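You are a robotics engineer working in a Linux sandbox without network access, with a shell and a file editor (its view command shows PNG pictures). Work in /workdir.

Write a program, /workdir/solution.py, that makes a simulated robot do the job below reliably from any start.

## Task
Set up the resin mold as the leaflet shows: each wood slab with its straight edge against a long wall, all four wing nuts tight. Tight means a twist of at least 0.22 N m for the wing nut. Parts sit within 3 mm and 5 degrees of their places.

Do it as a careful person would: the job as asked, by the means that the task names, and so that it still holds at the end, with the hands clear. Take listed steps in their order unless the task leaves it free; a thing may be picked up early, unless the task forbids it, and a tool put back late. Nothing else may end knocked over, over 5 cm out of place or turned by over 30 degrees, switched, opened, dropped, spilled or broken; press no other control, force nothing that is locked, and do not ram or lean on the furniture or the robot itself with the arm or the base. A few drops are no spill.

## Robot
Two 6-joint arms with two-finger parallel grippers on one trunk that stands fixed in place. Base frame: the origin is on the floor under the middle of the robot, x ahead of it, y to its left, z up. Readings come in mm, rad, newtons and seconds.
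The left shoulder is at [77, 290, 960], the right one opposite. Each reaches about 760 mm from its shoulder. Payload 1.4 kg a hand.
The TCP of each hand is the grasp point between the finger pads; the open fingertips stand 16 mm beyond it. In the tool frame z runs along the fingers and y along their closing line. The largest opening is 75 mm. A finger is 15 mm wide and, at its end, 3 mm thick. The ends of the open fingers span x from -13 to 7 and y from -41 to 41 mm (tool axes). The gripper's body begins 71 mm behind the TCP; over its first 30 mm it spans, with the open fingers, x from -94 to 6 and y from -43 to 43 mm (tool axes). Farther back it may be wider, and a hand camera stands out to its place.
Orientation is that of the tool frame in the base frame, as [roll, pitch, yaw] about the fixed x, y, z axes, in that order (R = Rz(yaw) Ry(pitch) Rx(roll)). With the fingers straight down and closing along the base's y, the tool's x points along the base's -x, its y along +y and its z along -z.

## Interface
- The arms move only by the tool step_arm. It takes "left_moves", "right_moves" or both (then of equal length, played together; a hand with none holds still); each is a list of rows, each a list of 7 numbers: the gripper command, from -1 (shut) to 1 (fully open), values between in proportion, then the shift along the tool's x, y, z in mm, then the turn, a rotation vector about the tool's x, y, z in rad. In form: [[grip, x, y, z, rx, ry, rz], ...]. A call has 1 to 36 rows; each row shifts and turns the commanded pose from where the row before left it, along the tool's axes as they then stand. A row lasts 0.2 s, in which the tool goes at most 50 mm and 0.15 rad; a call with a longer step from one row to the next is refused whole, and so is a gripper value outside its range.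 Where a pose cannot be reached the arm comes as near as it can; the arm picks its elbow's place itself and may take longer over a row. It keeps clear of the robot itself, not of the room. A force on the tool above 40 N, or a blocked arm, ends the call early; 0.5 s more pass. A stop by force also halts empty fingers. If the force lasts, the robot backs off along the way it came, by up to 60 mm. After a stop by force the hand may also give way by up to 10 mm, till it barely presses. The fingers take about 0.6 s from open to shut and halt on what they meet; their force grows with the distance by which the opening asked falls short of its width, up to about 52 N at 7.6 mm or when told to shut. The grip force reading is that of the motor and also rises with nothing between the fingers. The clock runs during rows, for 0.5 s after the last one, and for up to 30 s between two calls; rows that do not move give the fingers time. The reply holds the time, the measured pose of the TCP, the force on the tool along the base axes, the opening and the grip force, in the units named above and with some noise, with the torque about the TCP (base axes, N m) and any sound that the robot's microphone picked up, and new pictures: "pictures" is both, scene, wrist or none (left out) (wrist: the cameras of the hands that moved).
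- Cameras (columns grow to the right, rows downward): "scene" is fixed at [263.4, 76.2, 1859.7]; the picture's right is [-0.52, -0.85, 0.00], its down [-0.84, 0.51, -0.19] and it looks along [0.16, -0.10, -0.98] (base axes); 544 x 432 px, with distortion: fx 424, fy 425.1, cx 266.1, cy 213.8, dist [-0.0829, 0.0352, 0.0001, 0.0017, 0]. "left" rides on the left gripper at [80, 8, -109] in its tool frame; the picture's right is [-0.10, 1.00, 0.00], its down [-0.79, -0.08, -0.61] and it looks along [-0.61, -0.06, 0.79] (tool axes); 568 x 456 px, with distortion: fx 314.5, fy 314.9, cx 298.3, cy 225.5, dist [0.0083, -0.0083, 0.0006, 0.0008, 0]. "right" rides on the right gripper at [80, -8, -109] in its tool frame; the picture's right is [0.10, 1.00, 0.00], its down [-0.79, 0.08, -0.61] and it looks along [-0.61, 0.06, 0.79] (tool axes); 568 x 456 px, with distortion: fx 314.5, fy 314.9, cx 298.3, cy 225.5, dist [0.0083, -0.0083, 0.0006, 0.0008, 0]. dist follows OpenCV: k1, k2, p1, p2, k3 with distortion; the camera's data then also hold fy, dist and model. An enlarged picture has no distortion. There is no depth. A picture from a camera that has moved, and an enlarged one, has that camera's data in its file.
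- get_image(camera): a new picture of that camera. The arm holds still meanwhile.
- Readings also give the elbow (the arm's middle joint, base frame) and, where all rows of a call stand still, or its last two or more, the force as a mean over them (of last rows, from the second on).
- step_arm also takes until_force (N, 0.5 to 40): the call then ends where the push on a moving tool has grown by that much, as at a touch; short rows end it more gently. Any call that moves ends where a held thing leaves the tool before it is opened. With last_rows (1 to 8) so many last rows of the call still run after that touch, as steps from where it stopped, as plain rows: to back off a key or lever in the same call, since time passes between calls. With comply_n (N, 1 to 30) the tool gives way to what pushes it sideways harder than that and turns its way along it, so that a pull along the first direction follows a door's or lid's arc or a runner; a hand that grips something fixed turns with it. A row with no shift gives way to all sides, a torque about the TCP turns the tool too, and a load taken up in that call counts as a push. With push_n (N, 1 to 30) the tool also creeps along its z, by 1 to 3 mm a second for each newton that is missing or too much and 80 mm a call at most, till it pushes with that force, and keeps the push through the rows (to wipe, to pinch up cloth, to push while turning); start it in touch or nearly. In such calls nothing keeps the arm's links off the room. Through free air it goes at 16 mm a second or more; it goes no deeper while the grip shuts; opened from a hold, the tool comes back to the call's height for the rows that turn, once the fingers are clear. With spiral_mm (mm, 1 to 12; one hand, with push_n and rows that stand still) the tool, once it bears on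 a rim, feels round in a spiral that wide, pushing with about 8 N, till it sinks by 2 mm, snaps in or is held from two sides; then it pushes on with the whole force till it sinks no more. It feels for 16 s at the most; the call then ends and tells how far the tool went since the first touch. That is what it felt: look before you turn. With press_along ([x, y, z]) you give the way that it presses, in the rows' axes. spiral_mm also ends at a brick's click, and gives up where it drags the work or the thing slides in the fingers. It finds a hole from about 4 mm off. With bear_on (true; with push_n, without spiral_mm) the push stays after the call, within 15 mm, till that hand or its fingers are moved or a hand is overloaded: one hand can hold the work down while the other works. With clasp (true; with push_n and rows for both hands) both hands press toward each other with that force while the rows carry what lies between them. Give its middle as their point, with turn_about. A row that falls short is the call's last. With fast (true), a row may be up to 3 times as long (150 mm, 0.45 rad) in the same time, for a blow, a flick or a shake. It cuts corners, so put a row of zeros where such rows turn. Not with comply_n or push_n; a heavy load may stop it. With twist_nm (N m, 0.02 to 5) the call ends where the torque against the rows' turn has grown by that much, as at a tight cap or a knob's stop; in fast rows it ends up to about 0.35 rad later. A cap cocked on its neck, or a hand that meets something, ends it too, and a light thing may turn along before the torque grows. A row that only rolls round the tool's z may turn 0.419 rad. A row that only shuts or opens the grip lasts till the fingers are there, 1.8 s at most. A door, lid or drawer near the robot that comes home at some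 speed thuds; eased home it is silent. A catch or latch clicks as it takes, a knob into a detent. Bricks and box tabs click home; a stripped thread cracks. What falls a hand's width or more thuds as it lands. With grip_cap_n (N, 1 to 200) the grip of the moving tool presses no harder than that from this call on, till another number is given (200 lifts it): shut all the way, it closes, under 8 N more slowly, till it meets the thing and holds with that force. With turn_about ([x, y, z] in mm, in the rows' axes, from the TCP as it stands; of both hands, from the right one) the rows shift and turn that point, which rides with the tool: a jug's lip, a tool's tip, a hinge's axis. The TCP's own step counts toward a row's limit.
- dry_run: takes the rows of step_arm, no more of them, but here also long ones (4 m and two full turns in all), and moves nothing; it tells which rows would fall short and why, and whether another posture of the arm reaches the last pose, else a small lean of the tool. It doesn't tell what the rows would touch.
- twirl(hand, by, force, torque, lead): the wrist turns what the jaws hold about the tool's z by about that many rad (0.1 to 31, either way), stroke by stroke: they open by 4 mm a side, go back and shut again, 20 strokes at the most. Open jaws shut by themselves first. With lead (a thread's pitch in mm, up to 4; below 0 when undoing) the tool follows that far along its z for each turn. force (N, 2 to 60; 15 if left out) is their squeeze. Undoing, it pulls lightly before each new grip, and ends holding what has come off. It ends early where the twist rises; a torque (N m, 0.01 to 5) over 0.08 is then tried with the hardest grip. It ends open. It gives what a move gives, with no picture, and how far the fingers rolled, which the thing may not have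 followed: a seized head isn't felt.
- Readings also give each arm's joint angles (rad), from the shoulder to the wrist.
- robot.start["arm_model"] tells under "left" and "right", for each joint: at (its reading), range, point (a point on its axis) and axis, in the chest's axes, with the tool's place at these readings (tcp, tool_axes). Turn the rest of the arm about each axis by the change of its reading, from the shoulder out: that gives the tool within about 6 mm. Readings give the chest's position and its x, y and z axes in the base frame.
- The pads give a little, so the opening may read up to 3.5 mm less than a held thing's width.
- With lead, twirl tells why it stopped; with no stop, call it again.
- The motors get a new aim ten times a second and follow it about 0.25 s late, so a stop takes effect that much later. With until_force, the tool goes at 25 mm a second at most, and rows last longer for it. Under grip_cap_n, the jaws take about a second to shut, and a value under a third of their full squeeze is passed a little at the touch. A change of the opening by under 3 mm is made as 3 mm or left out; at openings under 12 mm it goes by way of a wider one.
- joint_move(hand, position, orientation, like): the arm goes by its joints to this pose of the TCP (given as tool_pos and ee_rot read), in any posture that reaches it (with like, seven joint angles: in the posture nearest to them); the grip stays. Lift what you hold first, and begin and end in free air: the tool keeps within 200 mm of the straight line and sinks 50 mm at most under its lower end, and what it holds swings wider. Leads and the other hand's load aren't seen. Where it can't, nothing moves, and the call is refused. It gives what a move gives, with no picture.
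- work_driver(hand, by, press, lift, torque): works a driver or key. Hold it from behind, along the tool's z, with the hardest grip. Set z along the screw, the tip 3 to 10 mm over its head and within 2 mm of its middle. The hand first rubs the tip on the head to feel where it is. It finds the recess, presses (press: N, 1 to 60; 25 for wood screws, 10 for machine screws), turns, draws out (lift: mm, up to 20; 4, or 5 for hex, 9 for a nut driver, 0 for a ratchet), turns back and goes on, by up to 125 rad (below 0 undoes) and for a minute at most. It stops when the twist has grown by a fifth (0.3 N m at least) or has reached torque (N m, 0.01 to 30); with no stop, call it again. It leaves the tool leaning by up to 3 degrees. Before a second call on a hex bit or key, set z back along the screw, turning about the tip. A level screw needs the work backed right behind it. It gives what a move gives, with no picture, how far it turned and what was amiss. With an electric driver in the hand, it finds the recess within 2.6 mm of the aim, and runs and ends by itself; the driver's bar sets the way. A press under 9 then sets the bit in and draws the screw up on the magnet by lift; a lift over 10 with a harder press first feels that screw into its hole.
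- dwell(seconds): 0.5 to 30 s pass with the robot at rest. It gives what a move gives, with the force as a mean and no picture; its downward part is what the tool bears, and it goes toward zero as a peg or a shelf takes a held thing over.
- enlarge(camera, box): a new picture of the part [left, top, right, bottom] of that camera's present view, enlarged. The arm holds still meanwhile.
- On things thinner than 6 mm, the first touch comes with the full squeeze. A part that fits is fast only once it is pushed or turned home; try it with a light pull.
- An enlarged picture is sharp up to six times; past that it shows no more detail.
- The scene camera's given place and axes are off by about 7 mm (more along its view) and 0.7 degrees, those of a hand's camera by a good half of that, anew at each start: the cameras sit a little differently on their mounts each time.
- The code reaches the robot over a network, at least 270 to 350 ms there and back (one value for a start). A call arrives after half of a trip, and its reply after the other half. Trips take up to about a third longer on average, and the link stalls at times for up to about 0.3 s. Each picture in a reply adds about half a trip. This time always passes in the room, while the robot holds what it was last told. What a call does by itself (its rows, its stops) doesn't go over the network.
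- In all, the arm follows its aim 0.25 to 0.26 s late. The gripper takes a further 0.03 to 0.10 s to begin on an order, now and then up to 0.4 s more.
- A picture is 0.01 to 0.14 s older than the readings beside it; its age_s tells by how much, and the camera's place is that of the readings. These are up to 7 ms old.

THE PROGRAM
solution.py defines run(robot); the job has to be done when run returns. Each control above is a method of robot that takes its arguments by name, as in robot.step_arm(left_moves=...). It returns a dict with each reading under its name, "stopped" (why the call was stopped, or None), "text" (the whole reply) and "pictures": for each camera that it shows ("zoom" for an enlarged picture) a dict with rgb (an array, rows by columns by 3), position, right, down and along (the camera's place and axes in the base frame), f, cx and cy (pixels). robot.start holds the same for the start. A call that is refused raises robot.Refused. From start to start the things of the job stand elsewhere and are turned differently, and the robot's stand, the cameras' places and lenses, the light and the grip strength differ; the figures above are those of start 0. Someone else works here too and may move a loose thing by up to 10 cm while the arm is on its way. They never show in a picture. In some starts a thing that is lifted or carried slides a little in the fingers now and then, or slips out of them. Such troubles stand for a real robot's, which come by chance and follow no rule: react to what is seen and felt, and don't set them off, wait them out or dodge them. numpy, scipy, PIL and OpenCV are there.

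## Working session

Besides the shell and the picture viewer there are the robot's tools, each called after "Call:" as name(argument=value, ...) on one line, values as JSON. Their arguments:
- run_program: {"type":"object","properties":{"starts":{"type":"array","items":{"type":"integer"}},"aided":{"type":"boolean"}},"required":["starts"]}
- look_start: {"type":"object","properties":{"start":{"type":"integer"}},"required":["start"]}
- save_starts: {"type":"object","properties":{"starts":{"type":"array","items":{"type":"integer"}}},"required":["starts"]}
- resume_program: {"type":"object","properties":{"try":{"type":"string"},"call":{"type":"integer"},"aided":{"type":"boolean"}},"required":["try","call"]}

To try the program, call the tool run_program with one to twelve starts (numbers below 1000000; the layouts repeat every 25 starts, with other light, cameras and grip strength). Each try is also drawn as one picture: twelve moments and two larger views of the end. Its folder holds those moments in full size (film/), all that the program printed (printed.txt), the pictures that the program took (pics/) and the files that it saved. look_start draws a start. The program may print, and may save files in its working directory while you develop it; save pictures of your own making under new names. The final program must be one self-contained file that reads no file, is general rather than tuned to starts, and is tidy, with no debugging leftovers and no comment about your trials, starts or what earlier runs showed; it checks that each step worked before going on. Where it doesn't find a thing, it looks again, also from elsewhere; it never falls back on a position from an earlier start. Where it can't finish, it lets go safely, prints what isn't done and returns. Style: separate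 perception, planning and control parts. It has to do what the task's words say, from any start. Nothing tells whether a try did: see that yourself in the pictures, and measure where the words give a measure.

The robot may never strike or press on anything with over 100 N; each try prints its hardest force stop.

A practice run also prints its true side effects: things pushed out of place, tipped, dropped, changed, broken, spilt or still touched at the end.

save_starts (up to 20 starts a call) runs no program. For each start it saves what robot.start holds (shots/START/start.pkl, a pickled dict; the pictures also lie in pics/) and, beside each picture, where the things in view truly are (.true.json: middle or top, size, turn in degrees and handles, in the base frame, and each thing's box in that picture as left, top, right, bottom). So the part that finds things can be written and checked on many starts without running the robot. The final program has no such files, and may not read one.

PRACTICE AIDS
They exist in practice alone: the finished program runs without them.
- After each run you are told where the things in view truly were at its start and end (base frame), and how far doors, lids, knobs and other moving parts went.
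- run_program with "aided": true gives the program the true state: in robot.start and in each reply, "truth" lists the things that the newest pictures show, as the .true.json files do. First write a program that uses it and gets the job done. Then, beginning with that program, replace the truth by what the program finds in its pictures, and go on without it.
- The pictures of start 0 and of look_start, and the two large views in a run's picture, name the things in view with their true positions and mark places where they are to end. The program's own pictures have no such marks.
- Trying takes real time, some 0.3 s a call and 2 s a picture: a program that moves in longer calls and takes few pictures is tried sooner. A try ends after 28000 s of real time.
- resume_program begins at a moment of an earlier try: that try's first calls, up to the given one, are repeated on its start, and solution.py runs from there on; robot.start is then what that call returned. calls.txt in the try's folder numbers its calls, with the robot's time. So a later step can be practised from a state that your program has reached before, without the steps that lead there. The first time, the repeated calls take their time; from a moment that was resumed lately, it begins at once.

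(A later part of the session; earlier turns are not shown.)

View /workdir/view/a.png

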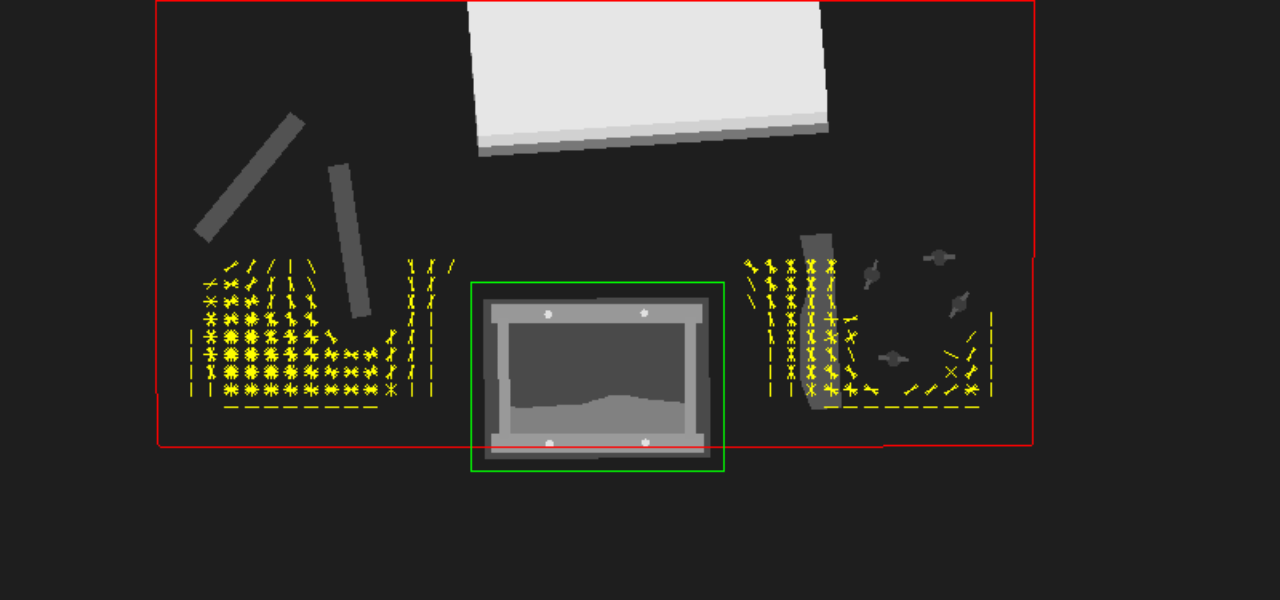

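```bash
cd /workdir; wc -l src/*; cat src/f_planning.py
```

```text
   176 src/a_geometry.py
   322 src/b_models.py
   135 src/c_belief.py
   392 src/d_vision.py
   310 src/e_world.py
   359 src/f_planning.py
   230 src/g_control.py
   461 src/h_handling.py
   214 src/i_job.py
  2599 total
# ======================================================================================
# Planning
# ======================================================================================
MOST_STRETCH = 513.0
OVERHANG = 13.0  # how far the base may stand out over the table's edge, with its feet still on the table


def hanging(hand, point, lean=0.0, roll=0.0):
    """The tool pointing down at a point; at no roll its camera is toward the arm's foot, and it leans that way."""
    azimuth = np.arctan2(*(np.asarray(point) - hand.foot[:3, 3])[1::-1])
    return pose(rot_z(azimuth) @ rot_y(-lean) @ rot_z(roll) @ DOWN, point)


def strain(hand, tool):
    """How near the arm's limits the pose is: 0 is easy, infinite is beyond them."""
    joints, stretch = hand.joints_for(tool)
    room = np.minimum(joints - JOINT_LIMITS[0], JOINT_LIMITS[1] - joints).min()
    if stretch > MOST_STRETCH or room < 0.05:
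        return np.inf
    return max(0, (stretch - 470) / 30) ** 2 + max(0, (0.2 - room) / 0.12) ** 2


def drawn_in(hand, tool, radius=np.inf):
    """The pose, moved toward the arm's foot till it is within the radius and within reach."""
    way = (tool[:3, 3] - hand.foot[:3, 3]) * [1, 1, 0]
    for distance in np.arange(min(radius, norm(way)), 180, -4):
        nearer = shifted(tool, way * (distance / norm(way) - 1))
        if strain(hand, nearer) < np.inf:
            return nearer
    return None


def parking_pose(hand, eye):
    """A folded pose, out to the arm's own side, that hides least of the work area from the eye."""
    spots = np.array([(x, y, TABLE_HEIGHT) for x in range(300, 700, 40) for y in range(-500, 700, 40)], float)
    rays = (spots - eye) / norm(spots - eye, axis=1, keepdims=True)
    options = []
    for azimuth, height in itertools.product(rad(np.arange(15, 101, 17)), (930, 1010)):
        way = np.sign(hand.foot[1, 3]) * azimuth
        tool = hanging(hand, (*(hand.foot[:2, 3] + 200 * np.array([np.cos(way), np.sin(way)])), height))
        joints = apply(hand.foot, arm_chain(hand.joints_for(tool)[0])[0])
        links = along_line([*joints[1:5], tool[:3, 3]], 30)[0] - eye
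        hidden_share = (norm(np.cross(links[:, None], rays), axis=2).min(axis=0) < 60).mean()
        options.append((hidden_share + 0.01 * abs(azimuth - 1) + strain(hand, tool), tool))
    return cheapest(options)


def lookouts(hand):
    """Poses from which the hand's camera sees, by turns, all of the table that the arm can reach."""
    for (radius, lean), azimuth in itertools.product(((390, 5), (240, -10)), rad([-40, -5, 30, 65])):
        way = np.sign(hand.foot[1, 3]) * azimuth
        point = (*(hand.foot[:2, 3] + radius * np.array([np.cos(way), np.sin(way)])), TABLE_HEIGHT + 190)
        yield hanging(hand, point, rad(lean))


def hover(hand, relief, points, tool, least):
    """The lowest pose over the given one in which the points, in the tool's axes, are well clear."""
    for height in np.arange(least, 200, 10):
        above = drawn_in(hand, raised(tool, height))
        if above is not None and relief.clearance(apply(above, points), 12) > 10:
            return above
    return None


def route(hand, relief, points, goal):
    """Joint readings that lead from where the hand is to the goal, with the points clear of everything."""
    first, last = hand.joints, hand.joints_for(goal)[0]
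    ends = [hand.pose, goal]
    tight = [min(10, relief.clearance(apply(end, points), 12)) for end in ends]
    ways = [[]]
    for height, radius in itertools.product((80, 100, 120, 145, 180), (np.inf, 420, 320)):
        vias = [drawn_in(hand, raised(end, max(0, relief.level + height - end[2, 3])), radius) for end in ends]
        if all(via is not None for via in vias):
            vias = [hand.joints_for(via)[0] for via in vias]
            ways += [vias[:1], vias[1:], vias]

    def shortfall(way):
        worst = 0.0
        for a, b in zip([first, *way], [*way, last]):
            for joints in np.linspace(a, b, 2 + int(np.abs((b - a) * [30, 20, 20, 15, 15, 8]).max())):
                tool = hand.pose_at(joints)
                wanted = min(25, *(gap - 2 + 0.15 * norm(tool[:3, 3] - end[:3, 3]) for gap, end in zip(tight, ends)))
                worst = max(worst, wanted - relief.clearance(apply(tool, points), 12))
        return worst

    ways.sort(key=lambda way: np.abs(np.diff([first, *way, last], axis=0)).sum() + 0.1 * len(way))
    free = next((way for way in ways if shortfall(way) == 0), None)
    return [*(min(ways, key=shortfall) if free is None else free), last]


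class Grasp:
    """A way to hold a part by its long sides, with the tool leaning about its closing line.

    Only an exact grasp will do for mounting a part, or for standing a lying one up. Short is by how much
    the fingertips stop before a nut's middle, room by how much the fingers open wider than the part.
    """
    TIP_HEIGHTS = {LONG_WALL: 6.0, SHORT_WALL: 7.0, WALNUT: 3.5, MAPLE: 3.5, BAR: 6.0, NUT: 2.5}
    LYING_TIP_HEIGHTS = {LONG_WALL: 6.0, SHORT_WALL: 2.5, BAR: 8.0, NUT: 1.1}

    def __init__(self, shape, offset, turn, lean, short=0.0, room=16.0):
        (low, high), lying = shape.sides(offset), shape is not shape.kind
        self.shape, self.width = shape, high - low
        self.opening = 52.0 if shape is NUT else self.width + room
        rotation = rot_z(turn) @ rot_y(-lean) @ DOWN
        tips = box((-7, 6), [0], [FINGERTIP]) @ rotation.T
        pinch = rotation[:, 2] * (14 if shape is NUT else 8) + rot_z(turn)[:, 0] * short
        height = (self.LYING_TIP_HEIGHTS if lying else self.TIP_HEIGHTS)[shape.kind] + short / 2
        self.tool = pose(rotation, (offset - pinch[0], (low + high) / 2 - pinch[1], height - tips[:, 2].min()))
        slope = np.subtract(shape.sides(offset + 4), shape.sides(offset - 4))[1] / 8 if shape in SLAB_PLACES else 0
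        self.cost = (offset / 30) ** 2 + (lean / rad(25)) ** 2 + (slope / 0.25) ** 2 + short + 16 - room
        self.exact = abs(offset) <= 40 and abs(lean) < rad(36)
        if lying:
            self.exact &= abs(offset) >= 30 and offset * rotation[0, 2] < 0.1
        if shape.kind is NUT:
            askew, overlap = abs(wrap(turn, np.pi)), max(NutShape.WING[:, 0].max() * abs(np.cos(turn)), 6) - short
            self.cost += min(2.0, (askew / rad(20)) ** 2) + 5 * max(0, 2 - overlap)
            self.exact = askew < rad(1) and lean < rad(50) if lying else askew < rad(16) and lean == 0

    def strain(self, hand, frame):
        return strain(hand, frame @ self.tool)

    def fits(self, relief, frame, opening):
        return relief.clearance(apply(frame @ self.tool, hand_points(round(opening))), 2) > 1


@functools.cache
def grasps(shape):
    """The ways to hold a shape, the best first."""
    if shape.kind is NUT:
        leans = [*((lean, 0) for lean in (-22, 0, 15, 30, 40, 47, 53)), (55, 4), (56, 8), (57, 12), (58, 16)]
        ways = [(0 if shape is NUT else 4, turn, rad(lean), short)
                for turn in rad(np.arange(0, 360, 15)) for lean, short in leans]
    else:
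        offsets = [offset for offset in range(-60, 61, 10) if abs(offset) < shape.length / 3]
        ends = [side * (shape.length / 2 - inset) for side in (-1, 1) for inset in (12, 35)]
        ways = [*itertools.product(offsets, (0, np.pi), rad([-22, -11, 0, 10, 20, 28, 35, 43])),
                *itertools.product(ends, (0, np.pi), rad([0, 20, 35])),
                *itertools.product(offsets[::2], (0, np.pi), rad([0, 20, 35]), [0], [5])]
    return sorted((Grasp(shape, *way) for way in ways), key=lambda grasp: grasp.cost)


def holds(arms, relief, frame, candidates, opening=None):
    """The cost of each pair of an arm and a grasp that works on a part at this pose."""
    out = {}
    for grasp in candidates:
        costs = {(arm, grasp): grasp.cost / 2 + grasp.strain(arm.hand, frame) for arm in arms}
        if min(costs.values()) < np.inf and grasp.fits(relief, frame, opening(grasp) if opening else grasp.opening):
            out.update((hold, cost) for hold, cost in costs.items() if cost < np.inf)
    return out


def free_places(world, relief, shape):
    """Places on the table, near the robot, where a part has room all round; its ends may overhang."""
    out, near, margin = [], world.outline[:, 0].min(), 30 if shape.kind is NUT else 10
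    for x, y in itertools.product(np.arange(max(near + 28, 270), 580, 22), np.arange(-540, 700, 25)):
        for yaw in np.arange(0, shape.period - 0.1, np.pi / 8):
            place = flat(x, y, world.level, yaw)
            if (relief.clearance(apply(place, np.vstack([shape.sole, shape.sole * 0.4])), margin) > -1
                    and world.on_table(apply(place, rectangle(shape.length / 2, shape.width) @ np.eye(2, 3))).min() > 14):
                out.append(place)
    return out


def best_few(costs, count=8):
    """The cheapest holds of each arm and each way round."""
    groups = {}
    for arm, grasp in sorted(costs, key=costs.get):
        groups.setdefault((arm, grasp.tool[1, 1] > 0), []).append((arm, grasp))
    return sorted((hold for group in groups.values() for hold in group[:count]), key=costs.get)


class Transfer:
    """One carry of a part: by which arm, in which grasp and to which pose; final unless to a stop on the way."""

    def __init__(self, cost, body, hold, place, final):
        self.cost, self.body, (self.arm, self.grasp), self.place, self.final = cost, body, hold, place, final


def release_opening(grasp):
    return grasp.opening if grasp.shape.kind is NUT else grasp.width + 6


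def plan_transfer(world, arms, body, goals, zones=(), last_arms=None):
    """The next carry that brings a part toward one of the goals, or just out of the zones; None if it is out of reach."""
    shape, others = body.shape, Relief(world, [body])
    starts = holds(arms, Relief(world), body.pose, grasps(shape))
    exact = [grasp for grasp in grasps(shape) if grasp.exact]
    ends = {}
    for goal in goals:
        for (arm, grasp), cost in holds(last_arms or arms, others, goal, exact, release_opening).items():
            cost += grasp.strain(arm.hand, raised(goal, 55)) / 2
            if cost < ends.get((arm, grasp), (np.inf,))[0]:
                ends[arm, grasp] = cost, goal
    plans = [Transfer(starts[hold] + cost, body, hold, goal, True) for hold, (cost, goal) in ends.items() if hold in starts]
    best = min(plans, key=lambda plan: plan.cost, default=None)
    if not starts or (goals and not ends) or (best and best.cost < 4):
        return best

    firsts, seconds = best_few(starts), best_few({hold: cost for hold, (cost, _) in ends.items()})
    places = free_places(world, Relief(world, [body], zones), shape)
    for place in sorted(places, key=lambda place: norm(place[:2, 3] - body.pose[:2, 3])):
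        toll = 2 + norm(place[:2, 3] - body.pose[:2, 3]) / 250
        if best and toll + starts[firsts[0]] + (ends[seconds[0]][0] if goals else 0) > best.cost:
            break

        def first_fit(choices, cost_of):
            for arm, grasp in choices:
                cost = cost_of((arm, grasp)) + grasp.cost / 2 + grasp.strain(arm.hand, place)
                if cost < np.inf and grasp.fits(others, place, grasp.opening):
                    return cost, (arm, grasp)
            return np.inf, None

        onward = first_fit(seconds, lambda hold: ends[hold][0])[0] if goals else 0
        cost, hold = first_fit(firsts, starts.get) if onward < np.inf else (np.inf, None)
        if toll + cost + onward < (best.cost if best else np.inf):
            best = Transfer(toll + cost + onward, body, hold, place, False)
    return best


def tipped_up(world, nut, zones):
    """Poses on the free table in which a lying nut is tipped up so far that it drops onto its underside."""
    tipped = pose(rot_y(-rad(68)))
    tipped = raised(tipped, -min(apply(tipped, solid.corners)[:, 2].min() for solid in nut.shape.extras))
    places = free_places(world, Relief(world, [nut], zones), nut.shape)[::7]
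    return [place @ tipped for place in sorted(places, key=lambda place: norm((place - nut.pose)[:2, 3]))]


def meeting_poses(world, giver, shape):
    """Poses of a lying long part, in the air between the arms, in which its top is toward the other arm."""
    side = SIDE[giver.name]
    meeting = pose(rot_x(-side * np.pi / 4) @ rot_z(np.pi * (side > 0)), (380, 0, world.level + 130))
    return [meeting @ flat(0, 0, 0, turn) for turn in np.arange(0, 6, shape.period)]


def plan_handover(giver, taker):
    """The grasp in which the taker best takes the giver's lying part by its proper sides."""
    frame, options = giver.load.upright_pose, []
    for grasp in grasps(giver.load.shape.kind):
        tool = frame @ grasp.tool
        points = apply(inv(giver.pose) @ tool, hand_points(round(grasp.opening)))
        if min(solid.distance(points).min() for solid in hand_solids(round(giver.opening + 10))) > 9:
            options.append((grasp.cost + strain(taker.hand, tool) + strain(taker.hand, slid(tool, z=-70)), grasp))
    return cheapest(options)


def plan_rake(world, arms, body):
    """For a long part out of reach: an arm, and the poses between which its open fingers pull the part nearer."""
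    relief, others, options = Relief(world), Relief(world, [body]), []
    for arm, side, offset, lean in itertools.product(arms, (-1, 1), np.linspace(-0.4, 0.4, 9), rad([15, 25, 35, 42, 48])):
        rotation = rot_z(side * np.pi / 2) @ rot_y(-lean) @ DOWN
        tip = (offset * body.shape.length, side * (body.shape.width / 2 + 7 + body.shape.height * np.tan(lean)), 4)
        start = body.pose @ pose(rotation, tip - rotation @ [6, 0, FINGERTIP])
        way = -side * body.pose[:3, 1]
        outward = (start[:3, 3] - arm.hand.foot[:3, 3]) * [1, 1, 0]
        gain, cost = -way @ outward / norm(outward), strain(arm.hand, start) + 8 * offset ** 2 + lean
        if gain < 0.2 or cost == np.inf or relief.clearance(apply(start, hand_points(50)), 2) < 1:
            continue
        for length in (130, 100, 70, 45):
            end, frame = shifted(start, way * length), shifted(body.pose, way * (length - 25))
            if (strain(arm.hand, end) < np.inf and others.clearance(apply(end, hand_points(50)), 2) > 1
                    and world.on_table([frame[:3, 3]])[0] > 50):
                crowded = others.clearance(apply(frame, body.shape.sole), 2) < -1
                options.append((cost - gain * length / 25 + 3 * crowded, (arm, start, end)))
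    return cheapest(options)


def plan_nudge(world, arms, slab, x):
    """An arm, and the poses between which its shut fingers push a slab toward its wall at this x of the slab."""
    relief, options = Relief(world), []
    for arm, turn, lean, room in itertools.product(arms, (0, np.pi), rad([-22, -11, 0, 10, 20, 28, 35]), (12, 9)):
        rotation = rot_z(turn) @ rot_y(-lean) @ DOWN
        tips = box((-7, 6), [0], [FINGERTIP]) @ rotation.T
        edge = slab.shape.sides(x)[1]
        local = pose(rotation, (x - 10 * rotation[0, 2], edge + room, 4 - tips[:, 2].min()))
        start, end = slab.pose @ local, world.base.pose @ SLAB_PLACES[slab.shape] @ shifted(local, [0, 3 - room, 0])
        cost = strain(arm.hand, start) + strain(arm.hand, end) + (lean / rad(25)) ** 2 - room / 10 + 0.5 * arm.parked
        if cost < np.inf and relief.clearance(apply(start, hand_points(0)), 2) > 1:
            options.append((cost, (arm, start, end)))
    return cheapest(options)


def plan_strokes(hand, stud):
    """The strain of half turns round a stud, and the tool's yaw against the stud's axes in their middle."""
    def worst(yaw):
        return max(strain(hand, stud @ flat(0, 0, z, yaw + turn) @ pose(DOWN))
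                   for z in (18, 42) for turn in np.linspace(-np.pi / 2, np.pi / 2 + 0.2, 5))

    ahead = yaw_of(inv(stud) @ hanging(hand, stud[:3, 3]) @ pose(DOWN))
    return min((worst(ahead + rad(roll)) + abs(roll + 5) / 200, ahead + rad(roll)) for roll in (-15, -5, 5))


def surround(shape, frame, margin):
    """The corners of a rectangle on the table round a part at this pose."""
    corners = rectangle(shape.length + 2 * margin, shape.width + 2 * margin)
    return apply(frame, at_height(corners, 0))[:, :2].astype(np.float32)


def swept_zone(start, goal):
    """The outline of the table that the base covers on its way, with room for a finger round its goal."""
    return cv2.convexHull(np.vstack([surround(BASE, start, 3), surround(BASE, goal, 18)]))[:, 0]


def in_zone(world, zone):
    """The loose parts that reach into an outline."""
    return [body for body in world.loose()
            if any(cv2.pointPolygonTest(zone, (float(x), float(y)), False) > 0 for x, y, _ in apply(body.pose, body.shape.sole))]


def supported(world, berth, slack=0.0):
    """Whether the base rests safely on the table at this place."""
    corners = BASE.outline + [0, OVERHANG + slack] * (BASE.outline < 0)
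    return world.on_table(apply(berth, at_height(corners, 0))).min() > 0


def near_berth(world, y):
    """The place for the base at this y that is as near the arms as the table's edge allows, or None."""
    berths = (flat(x, y, world.level, -np.pi / 2) for x in np.arange(400, 520, 2.0))
    return next((berth for berth in berths if supported(world, berth)), None)


def screwing_strain(arms, berth):
    """The strain of turning round the hardest of the studs, with the base at this place."""
    return max(min(plan_strokes(arm.hand, berth @ place)[0] for arm in arms) for place in NUT_PLACES)


def screwing_berth(world, arms):
    """The nearest place for the base, along the table's edge, at which an arm can turn round every stud."""
    options = [(1000, world.base.pose)]
    for berth in (near_berth(world, y) for y in np.arange(-320, 321, 20)):
        if berth is not None:
            crowd = len(in_zone(world, swept_zone(world.base.pose, berth)))
            options.append((3 * screwing_strain(arms, berth) + abs(berth - world.base.pose)[1, 3] / 150 + 5 * crowd, berth))
    return cheapest(options)


def plan_retreat(world, arms, body):
    """The nearest place for the base that leaves room for the fingers round a loose part."""
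    base, start = world.base, world.base.state
    try:
        for step in sorted(itertools.product(range(-240, 241, 30), (-30, 0, 30)), key=norm)[1:]:
            base.state = slid(start, *step)
            berth, zone = base.pose, cv2.convexHull(np.vstack([surround(BASE, frame, 0) for frame in (start, base.state)]))
            if (supported(world, berth, 5) and not in_zone(world, zone)
                    and holds(arms, Relief(world), body.pose, grasps(body.shape))):
                return berth
        return None
    finally:
        base.state = start


def plan_tow(world, arms, goal):
    """The arm, the mounted part and the grasp on it by which the base is best slid to the goal."""
    relief, options = Relief(world), []
    for handle in world.mounted(BAR) or world.mounted(LONG_WALL):
        for (arm, grasp), cost in holds(arms, relief, handle.pose, grasps(handle.shape)).items():
            lever = abs((handle.state @ grasp.tool)[0, 3]) / 100
            cost += grasp.cost + grasp.strain(arm.hand, goal @ handle.state) + lever
            options.append((cost, (arm, handle, grasp)))
    return cheapest(options)
```

```bash
cd /workdir; cat src/i_job.py
```

```text
# ======================================================================================
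# The job
# ======================================================================================
SLAB_GAP = 14.0  # room for a finger between a slab and its wall
ENTRY = {LONG_WALL: STUD_TOP - PLATE_TOP, SHORT_WALL: WALL_HEIGHT, WALNUT: WALL_HEIGHT, MAPLE: WALL_HEIGHT,
         BAR: STUD_TOP - PLATE_TOP - WALL_HEIGHT, NUT: STUD_TOP - BAR_TOP}
MOST_TRIES = 8


class Job(Handler):
    """The leaflet's steps in their order."""

    def __init__(self, robot):
        super().__init__(robot)
        self.home, self.done = None, 0

    def steps(self):
        yield "finding the parts", self.explore
        yield "the near long wall", functools.partial(self.mount, LONG_WALL, NEAR_WALL)
        yield "the far long wall", functools.partial(self.mount, LONG_WALL, FAR_WALL)
        for place in SHORT_WALL_PLACES:
            yield "a short wall", functools.partial(self.mount, SHORT_WALL, place)
        for shape, place in SLAB_PLACES.items():
            yield f"the {shape.name}", functools.partial(self.mount, shape, slid(place, 0, SLAB_GAP, 0))
            yield f"the {shape.name} against its wall", functools.partial(self.close_gap, shape)
        for place in BAR_PLACES:
            yield "a clamp bar", functools.partial(self.mount, BAR, place)
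        for place in NUT_PLACES:
            yield "a wing nut", functools.partial(self.fasten, place)
        yield "putting the mold back", lambda: self.move_base(self.home, 26)

    def explore(self):
        sight = self.survey()
        if self.base.parent is None:
            self.search(BASE)
        if self.base.parent is None:
            raise Mishap("the base was not found")
        self.calibrate()
        self.world.find_outline(sight)
        self.world.find_leaflet(sight)
        self.home = self.base.pose

    # ---- making room ----
    def berth(self):
        """Where the base is to be while parts are fitted."""
        berth = near_berth(self.world, self.base.pose[1, 3])
        return self.base.pose if berth is None else berth

    def move_base(self, goal, slack=14.0):
        """Slides the base to within slack mm of the goal, once nothing lies in its way."""
        for _ in range(8):
            if norm(difference(goal, self.base.pose) * [1, 1, 0, 0, 0, 100]) < slack:
                return
            if self.world.lost():
                self.survey()
            zone = swept_zone(self.base.pose, goal)
            in_the_way = in_zone(self.world, zone)
            if in_the_way:
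                self.carry_off(in_the_way, zone)
            else:
                self.tow(goal, 0.43 * slack)
        raise Mishap("the base did not get to its place")

    def carry_off(self, bodies, zone):
        plan = self.pick(bodies, [], [zone])
        if plan is not None:
            self.set_down(plan.arm, plan.place)

    def make_way(self, body):
        """Does something about a part that no hand can take: moves what is too near it, or pulls it nearer."""
        world, zone = self.world, surround(body.shape, body.pose, 45)
        for other in in_zone(world, zone):
            if (other is not body and holds(self.arms, Relief(world, [other]), body.pose, grasps(body.shape))
                    and plan_transfer(world, self.arms, other, [], [zone])):
                return self.carry_off([other], zone)
        boxed_in = holds(self.arms, Relief(world, world.group(self.base)), body.pose, grasps(body.shape))
        berth = plan_retreat(world, self.arms, body) if boxed_in else None
        return self.rake(body) if berth is None else self.tow(berth)

    # ---- the steps ----
    def pick(self, bodies, goals, zones, arms=None):
        """Takes the part that is best carried toward a goal and returns the plan; or makes way for one and returns None."""
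        plans = [plan_transfer(self.world, self.arms, body, goals, zones, arms) for body in bodies]
        plan = cheapest([(plan.cost, plan) for plan in plans if plan])
        if plan is not None:
            log('plan', plan.body.shape.name, plan.arm.name, plan.final, plan.cost, plan.body.pose[:2, 3], plan.place[:2, 3])
            plan.grasp.cost += 1  # if it fails, others come first
            self.take(plan.arm, plan.body, plan.grasp)
            plan.grasp.cost -= 1
        elif any(holds(self.arms, Relief(self.world), body.pose, grasps(body.shape)) for body in bodies):
            raise Mishap(f"there is no room to put the {bodies[0].shape.name} down")
        else:
            self.make_way(min(bodies, key=lambda body: body.pose[0, 3]))
        return plan

    def locate(self, shape):
        """Looks for what is lost; all over for a part that fell, and for one of this shape if no other is at hand."""
        world = self.world
        if world.lost():
            self.survey()
        for kind in KIT:
            if any(body.fallen or (kind is shape and not world.loose(shape)) for body in world.lost(kind)):
                self.search(kind)
        if not world.loose(shape):
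            raise Mishap(f"no loose {shape.name} was found")

    def stand_up(self, body, zone):
        """Does the next thing that gets a lying part back on its underside."""
        nut, giver = body.shape.kind is NUT, self.arms[int(body.pose[1, 3] < 0)]
        goals = tipped_up(self.world, body, [zone]) if nut else meeting_poses(self.world, giver, body.shape)
        plan = self.pick([body], goals, [zone], None if nut else [giver])
        if plan is not None:
            finish = self.set_down if not plan.final else self.tip_up if nut else self.hand_over
            finish(plan.arm, plan.place)

    def fetch(self, shape, places, arms=None):
        """Gets a part into a hand that can bring it to one of the places on the base; returns the plan and that place."""
        for _ in range(8):
            self.locate(shape)
            zone, goals = swept_zone(self.base.pose, self.berth()), [self.base.pose @ place for place in places]
            on_the_mold = in_zone(self.world, surround(BASE, self.base.pose, -4))
            upright = [body for body in self.world.loose(shape) if body.shape is shape]
            if on_the_mold:
                self.carry_off(on_the_mold, zone)
            elif not upright:
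                self.stand_up(self.world.loose(shape)[0], zone)
            elif (plan := self.pick(upright, goals, [zone], arms)) is not None:
                if plan.final:
                    return plan, next(place for place, goal in zip(places, goals) if goal is plan.place)
                self.set_down(plan.arm, plan.place)
        raise Mishap(f"no way was found to bring a {shape.name}")

    def mount(self, shape, place):
        if self.world.mounted(LONG_WALL) and norm(difference(self.berth(), self.base.pose) * [1, 0, 0, 0, 0, 100]) > 40:
            self.move_base(self.berth())
        plan, local = self.fetch(shape, [place @ flat(0, 0, 0, turn) for turn in np.arange(0, 6, shape.period)])
        self.insert(plan.arm, local, ENTRY[shape])
        self.leave_mounted(plan.arm, local, release_opening(plan.grasp))

    def close_gap(self, shape):
        slab, x = self.world.mounted(shape)[0], 0.0
        for _ in range(4):
            self.nudge(slab, x)
            off = self.offset(slab, SLAB_PLACES[shape])
            if off[1] + abs(off[5]) * shape.length / 2 < 1.6:
                return
            x = 40 * np.sign(off[5]) * (abs(off[5]) > 0.004)
        raise Mishap(f"the {shape.name} does not lie against its wall")

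    def fasten(self, place):
        """Puts a nut on the stud unless one is there, and turns it till it is tight."""
        if screwing_strain(self.arms, self.base.pose) > 1.3:
            self.move_base(screwing_berth(self.world, self.arms))
        stud = self.base.pose @ place
        arm = min(self.arms, key=lambda arm: plan_strokes(arm.hand, stud)[0])
        middle = plan_strokes(arm.hand, stud)[1]
        nut = next((nut for nut in self.world.mounted(NUT) if norm(self.offset(nut, place)[:2]) < 20), None)
        if nut is None:
            nut = self.start_nut(arm, place, middle + np.pi / 2)
        else:
            arm.order = ROUND_WINGS
            self.go_over(arm, self.round_hub(nut, middle), 30)
            self.watch_nut(arm, nut)
            if nut.support < 0.5:
                self.world.lose(nut)
                raise Mishap("the nut is no longer on its stud")
            self.lower(arm, self.round_hub(nut, self.along_wings(nut, middle)), NUT.top + 5)
        self.screw(arm, nut, middle)
        self.let_go(arm, ROUND_WINGS)
        self.rise(arm)
        self.watch_nut(arm, nut)
        if self.offset(nut, place)[2] > 2.5:
            raise Mishap("the nut is not down on its bar")

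    def start_nut(self, arm, place, yaw):
        """Brings a nut onto the stud's tip, with the tool at this yaw, and keeps hold of it."""
        nut = self.fetch(NUT, [place @ flat(0, 0, 0, yaw + turn) for turn in (0, np.pi)], [arm])[0].body
        local = place @ flat(0, 0, 0, yaw + yaw_of(pose(DOWN) @ nut.state))
        self.insert(arm, local, ENTRY[NUT])
        self.world.attach(nut, self.base, raised(local, self.offset(nut, local)[2]), spread([0.2, 0.2, 0.7], [0.3, 0.3, 3]))
        arm.load = None
        return nut

    def persist(self, step):
        """Tries a step till it works; tells whether it did."""
        for attempt in range(MOST_TRIES):
            try:
                if attempt:
                    self.free_hands()
                step()
                return True
            except Mishap as mishap:
                log('MISHAP', mishap)
        return False

    def withdraw(self):
        self.free_hands()
        for arm in self.arms:
            self.park(arm)

    def work(self):
        steps = list(self.steps())
        while self.done < len(steps):
            checkpoint(self, '%02d' % self.done); log('STEP', self.done, steps[self.done][0])
            if not self.persist(steps[self.done][1]):
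                print("Not done:", ", ".join(name for name, _ in steps[self.done:]))
                break
            self.done += 1
        self.persist(self.withdraw)


def run(robot):
    Job(robot).work()
```

```bash
cd /workdir; cat src/g_control.py
```

```text
# ======================================================================================
# Control: the arms
# ======================================================================================
STIFFNESS = np.array([80.0, 80.0, 80.0, 12.0, 10.0, 10.0])  # N m per rad
STICTION = np.array([3.5, 12.0, 7.0, 6.0, 4.5, 5.0]) / 1000  # how far a joint's aim leads it


class Mishap(Exception):
    """A step did not work out."""


class Arm:
    """One arm with its gripper and camera. Poses are true ones, as the belief has them."""

    def __init__(self, rig, name):
        self.rig, self.name, start, belief = rig, name, rig.reply, rig.world.belief
        foot = pose(position=np.add(start["chest position"], (60, 300 * SIDE[name], 0)))
        self.hand = belief.add(Hand(foot), Hand.SPREAD)
        picture = start["pictures"][name]
        self.camera = belief.add(Camera(self.hand, inv(self.read_pose()) @ picture_pose(picture), picture), spread(3.5, 0.3))
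        self.note_readings()
        self.aim, self.order = self.joints, self.opening
        self.sag, self.stuck = np.zeros(6), np.zeros(6)
        self.fingers_seen, self.load, self.parked = False, None, False

    def reading(self, what):
        return self.rig.reply[f"{self.name}_{what}"]

    def read_pose(self):
        return pose(Rotation.from_euler("xyz", self.reading("ee_rot")).as_matrix(), self.reading("tool_pos"))

    def note_readings(self):
        self.joints = arm_joints(inv(self.hand.foot) @ self.read_pose())[0]
        self.opening = self.reading("grip_width")
        self.hand.read(self.joints)

    @property
    def pose(self):
        return self.hand.pose

    def rows(self, aims, pace, turn_pace, ease):
        """Rows of step_arm that lead through the aims of the joints; eased ones keep the soft arm from swinging."""
        def steps(path):
            frames = [arm_chain(joints)[2] for joints in path]
            return [difference(inv(a) @ b, np.eye(4)) for a, b in zip(frames, frames[1:])]

        path = [self.aim]
        for aim in aims:
            for count in itertools.count(1 + int(np.abs(aim - path[-1])[1:4].max() * 300 / pace)):
                stage = np.linspace(path[-1], aim, count + 1)
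                if all(norm(step[:3]) <= pace and norm(step[3:]) <= turn_pace for step in steps(stage)):
                    break
            path.extend(stage[1:])
        if ease:
            marks = np.arange(len(path))
            progress = np.convolve(np.pad(marks, 2, "edge"), np.ones(3) / 3, "valid")
            path = np.array([np.interp(progress, marks, column) for column in np.transpose(path)]).T
        grip = float(np.clip(2 * self.order / FULL_OPENING - 1, -1, 1))
        return [[grip, *map(float, step)] for step in steps(path)]

    def drive(self, aims, pace=35.0, turn_pace=0.13, look=False, opening=None, ease=False, **options):
        """Leads the joints' aim through the given values, once the fingers are at the opening if one is given."""
        rows, self.parked = [], False
        if opening is not None:
            self.order = opening
            rows = self.rows([self.aim], pace, turn_pace, False)
        if aims:
            rows += self.rows(aims, pace, turn_pace, ease)
        for first in range(0, len(rows), 36):
            pictures = "wrist" if look and first + 36 >= len(rows) else "none"
            reply = self.rig.call("step_arm", **{self.name + "_moves": rows[first:first + 36]}, pictures=pictures, **options)
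            if reply["stopped"]:
                self.aim, self.stuck = self.joints, np.zeros(6)
                if "twist_nm" in options and "torque" in reply["stopped"]:
                    return
                raise Mishap(f"the {self.name} arm was stopped: {reply['stopped']}")
        self.aim = aims[-1] if aims else self.aim

    def lead(self, start, end):
        """By how much the aim must lead for the joints to go from start to end against friction."""
        return np.clip(self.stuck + 3 * (end - start), -STICTION, STICTION)

    def travel(self, path, learn=0.7, **options):
        """Moves freely through the joint readings of the path."""
        aims, start = [], self.joints
        for joints in path:
            self.stuck = self.lead(start, joints)
            aims.append(joints + self.sag + self.stuck)
            start = joints
        self.drive(aims, ease=True, **options)
        self.sag = self.sag + learn * (path[-1] - self.joints)

    def press(self, poses, force=(0, 0, 0), **options):
        """Leads the tool through the poses, with the aim beyond them by what gives the force, in N."""
        aims, start = [], self.joints
        for tool, push in zip(poses, np.broadcast_to(force, (len(poses), 3))):
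            joints = self.hand.joints_for(tool)[0]
            points, axes, frame = arm_chain(joints)
            self.stuck, start = self.lead(start, joints), joints
            aims.append(joints + self.sag + self.stuck + np.cross(axes, frame[:3, 3] - points) @ push / 1000 / STIFFNESS)
        self.drive(aims, **options)

    def relax(self, **options):
        """Brings the aim back to where the tool is, so that it stops pressing."""
        self.stuck = np.zeros(6)
        self.drive([self.joints + self.sag], **options)

    def line(self, start, end, step=25.0):
        """Joint readings along the straight way between two poses."""
        way = difference(end, start)
        count = max(1, int(np.ceil(max(norm(way[:3]) / step, norm(way[3:]) / 0.12))))
        return [self.hand.joints_for(blend(start, end, (i + 1) / count))[0] for i in range(count)]

    def move(self, *targets, **options):
        """Moves freely along straight ways through the poses."""
        starts = (self.pose, *targets)
        self.travel([joints for a, b in zip(starts, targets) for joints in self.line(a, b)], **options)

    def miss(self, target):
        return difference(target, self.pose)

    def settle(self, target, across=0.8, along=1.5, tries=4, turn=0.012):
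        """Corrects till the tool is within so many mm of the pose, sideways and in height."""
        for _ in range(tries):
            miss = self.miss(target)
            if norm(miss[:2]) < across and abs(miss[2]) < along and norm(miss[3:]) < turn:
                break
            self.move(target, learn=0.5)

    def set_opening(self, opening):
        self.drive([], opening=opening)

    @property
    def twist(self):
        """The torque against a clockwise turn of the hanging tool, in N m."""
        return self.reading("ft_torque")[2]

    def carrying(self, frame):
        """The tool's pose that puts what it holds at the frame."""
        return frame @ inv(self.load.state)

    def points(self):
        """Points all over the hand and what it holds, in the tool's axes."""
        points = hand_points(round(max(self.order, self.opening)))
        if self.load is None:
            return points
        return np.vstack([points, apply(self.load.state, np.vstack([self.load.shape.sole, self.load.shape.sole * 0.4]))])

    def screens(self):
        """What of the hand hides things from its camera."""
        return [(self.pose, hand_solids(round(self.opening)), 1.5 if self.fingers_seen else 7.0)]

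    def calibrate_camera(self, sight):
        """Finds where the camera sits, from the open fingertips in its picture."""
        belief = self.rig.world.belief
        before = belief.save()
        tips = [Body(FingerShape(side), self.hand, pose(position=(0, side * self.opening / 2, 0))) for side in (-1, 1)]
        fit(belief, sight.views, self.camera, tips, reaches=(20, 12, 6, 3, 2.5))
        self.fingers_seen = min(tip.support for tip in tips) > 0.85
        if not self.fingers_seen:
            belief.restore(before)

    def body_screens(self):
        """What of the arm hides things from other cameras."""
        points = apply(self.hand.true_foot, arm_chain(self.joints)[0])
        joints = [points[0] - 150 * UP, *points[1:5], apply(self.pose, (-30, 0, -70)), self.camera.pose[:3, 3]]
        links = [Solid(np.vstack([a + box(*[(-42, 42)] * 3), b + box(*[(-42, 42)] * 3)])) for a, b in zip(joints, joints[1:])]
        return [(np.eye(4), links, 0.0), (self.pose, hand_solids(round(self.opening)), 5.0)]


class Rig:
    """The robot with its two arms and three cameras."""

    def __init__(self, robot, world):
        self.robot, self.world, self.reply = robot, world, robot.start
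        self.arms = [Arm(self, name) for name in SIDE]
        picture = robot.start["pictures"]["scene"]
        self.scene_camera = world.belief.add(Camera(None, picture_pose(picture), picture), spread(8, 0.6))

    def call(self, control, **arguments):
        try:
            reply = getattr(self.robot, control)(**arguments)
        except self.robot.Refused as refusal:
            raise Mishap(f"{control} was refused: {refusal}") from refusal
        if "left_tool_pos" in reply:
            self.reply = reply
            for arm in self.arms:
                arm.note_readings()
        return reply

    def picture(self, camera):
        return View(self.call("get_image", camera=camera)["pictures"][camera])

    def enlarged(self, camera, view, centre, times):
        """An enlarged picture round a pixel of the camera's whole view."""
        size = view.size / times
        corner = np.clip(centre - size / 2, 0, view.size - size)
        box_ = [int(value) for value in (*corner, *(corner + size))]
        return View(self.robot.enlarge(camera=camera, box=box_)["pictures"]["zoom"])

    def scene_sight(self, area=None, grain=1.1):
        """The scene camera's picture, with enlarged ones of about grain mm a pixel that cover the points of the area."""
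        view = self.picture("scene")
        screens = [screen for arm in self.arms for screen in arm.body_screens()]
        sight = Sight(self.scene_camera, [view], lambda: list(screens))
        if area is None:
            return sight
        local = apply(inv(self.scene_camera.pose), area)
        times = np.clip(np.median(local[:, 2]) / view.focal[0] / grain, 1.5, 6)
        pixels = view.project(local)
        pixels, size = pixels[view.shows(pixels, 0)], view.size / times
        while len(pixels) > 0.02 * len(area):
            corner = pixels[pixels[:, 1].argmin()]
            band = pixels[pixels[:, 1] < corner[1] + size[1] - 6]
            centre = np.array([band[:, 0].min(), corner[1]]) - 3 + size / 2
            sight.views.append(self.enlarged("scene", view, centre, times))
            pixels = pixels[(np.abs(pixels - centre) > size / 2 - 2).any(axis=1)]
        return sight

    def hand_sight(self, arm, close_up=None, times=3.0):
        """The picture that came with the arm's last move, or a new one, and an enlarged one round a point."""
        picture = self.reply["pictures"].get(arm.name)
        views = [View(picture) if picture else self.picture(arm.name)]
        if close_up is not None:
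            views.append(self.enlarged(arm.name, views[0], views[0].project(apply(inv(arm.camera.pose), close_up)), times))
        self.world.belief.forget(arm.hand, Hand.PLAY_SPREAD, Hand.PLAY)
        arm.hand.state = arm.hand.state * (np.arange(len(arm.hand.state)) < Hand.PLAY.start)
        return Sight(arm.camera, views, arm.screens)
```

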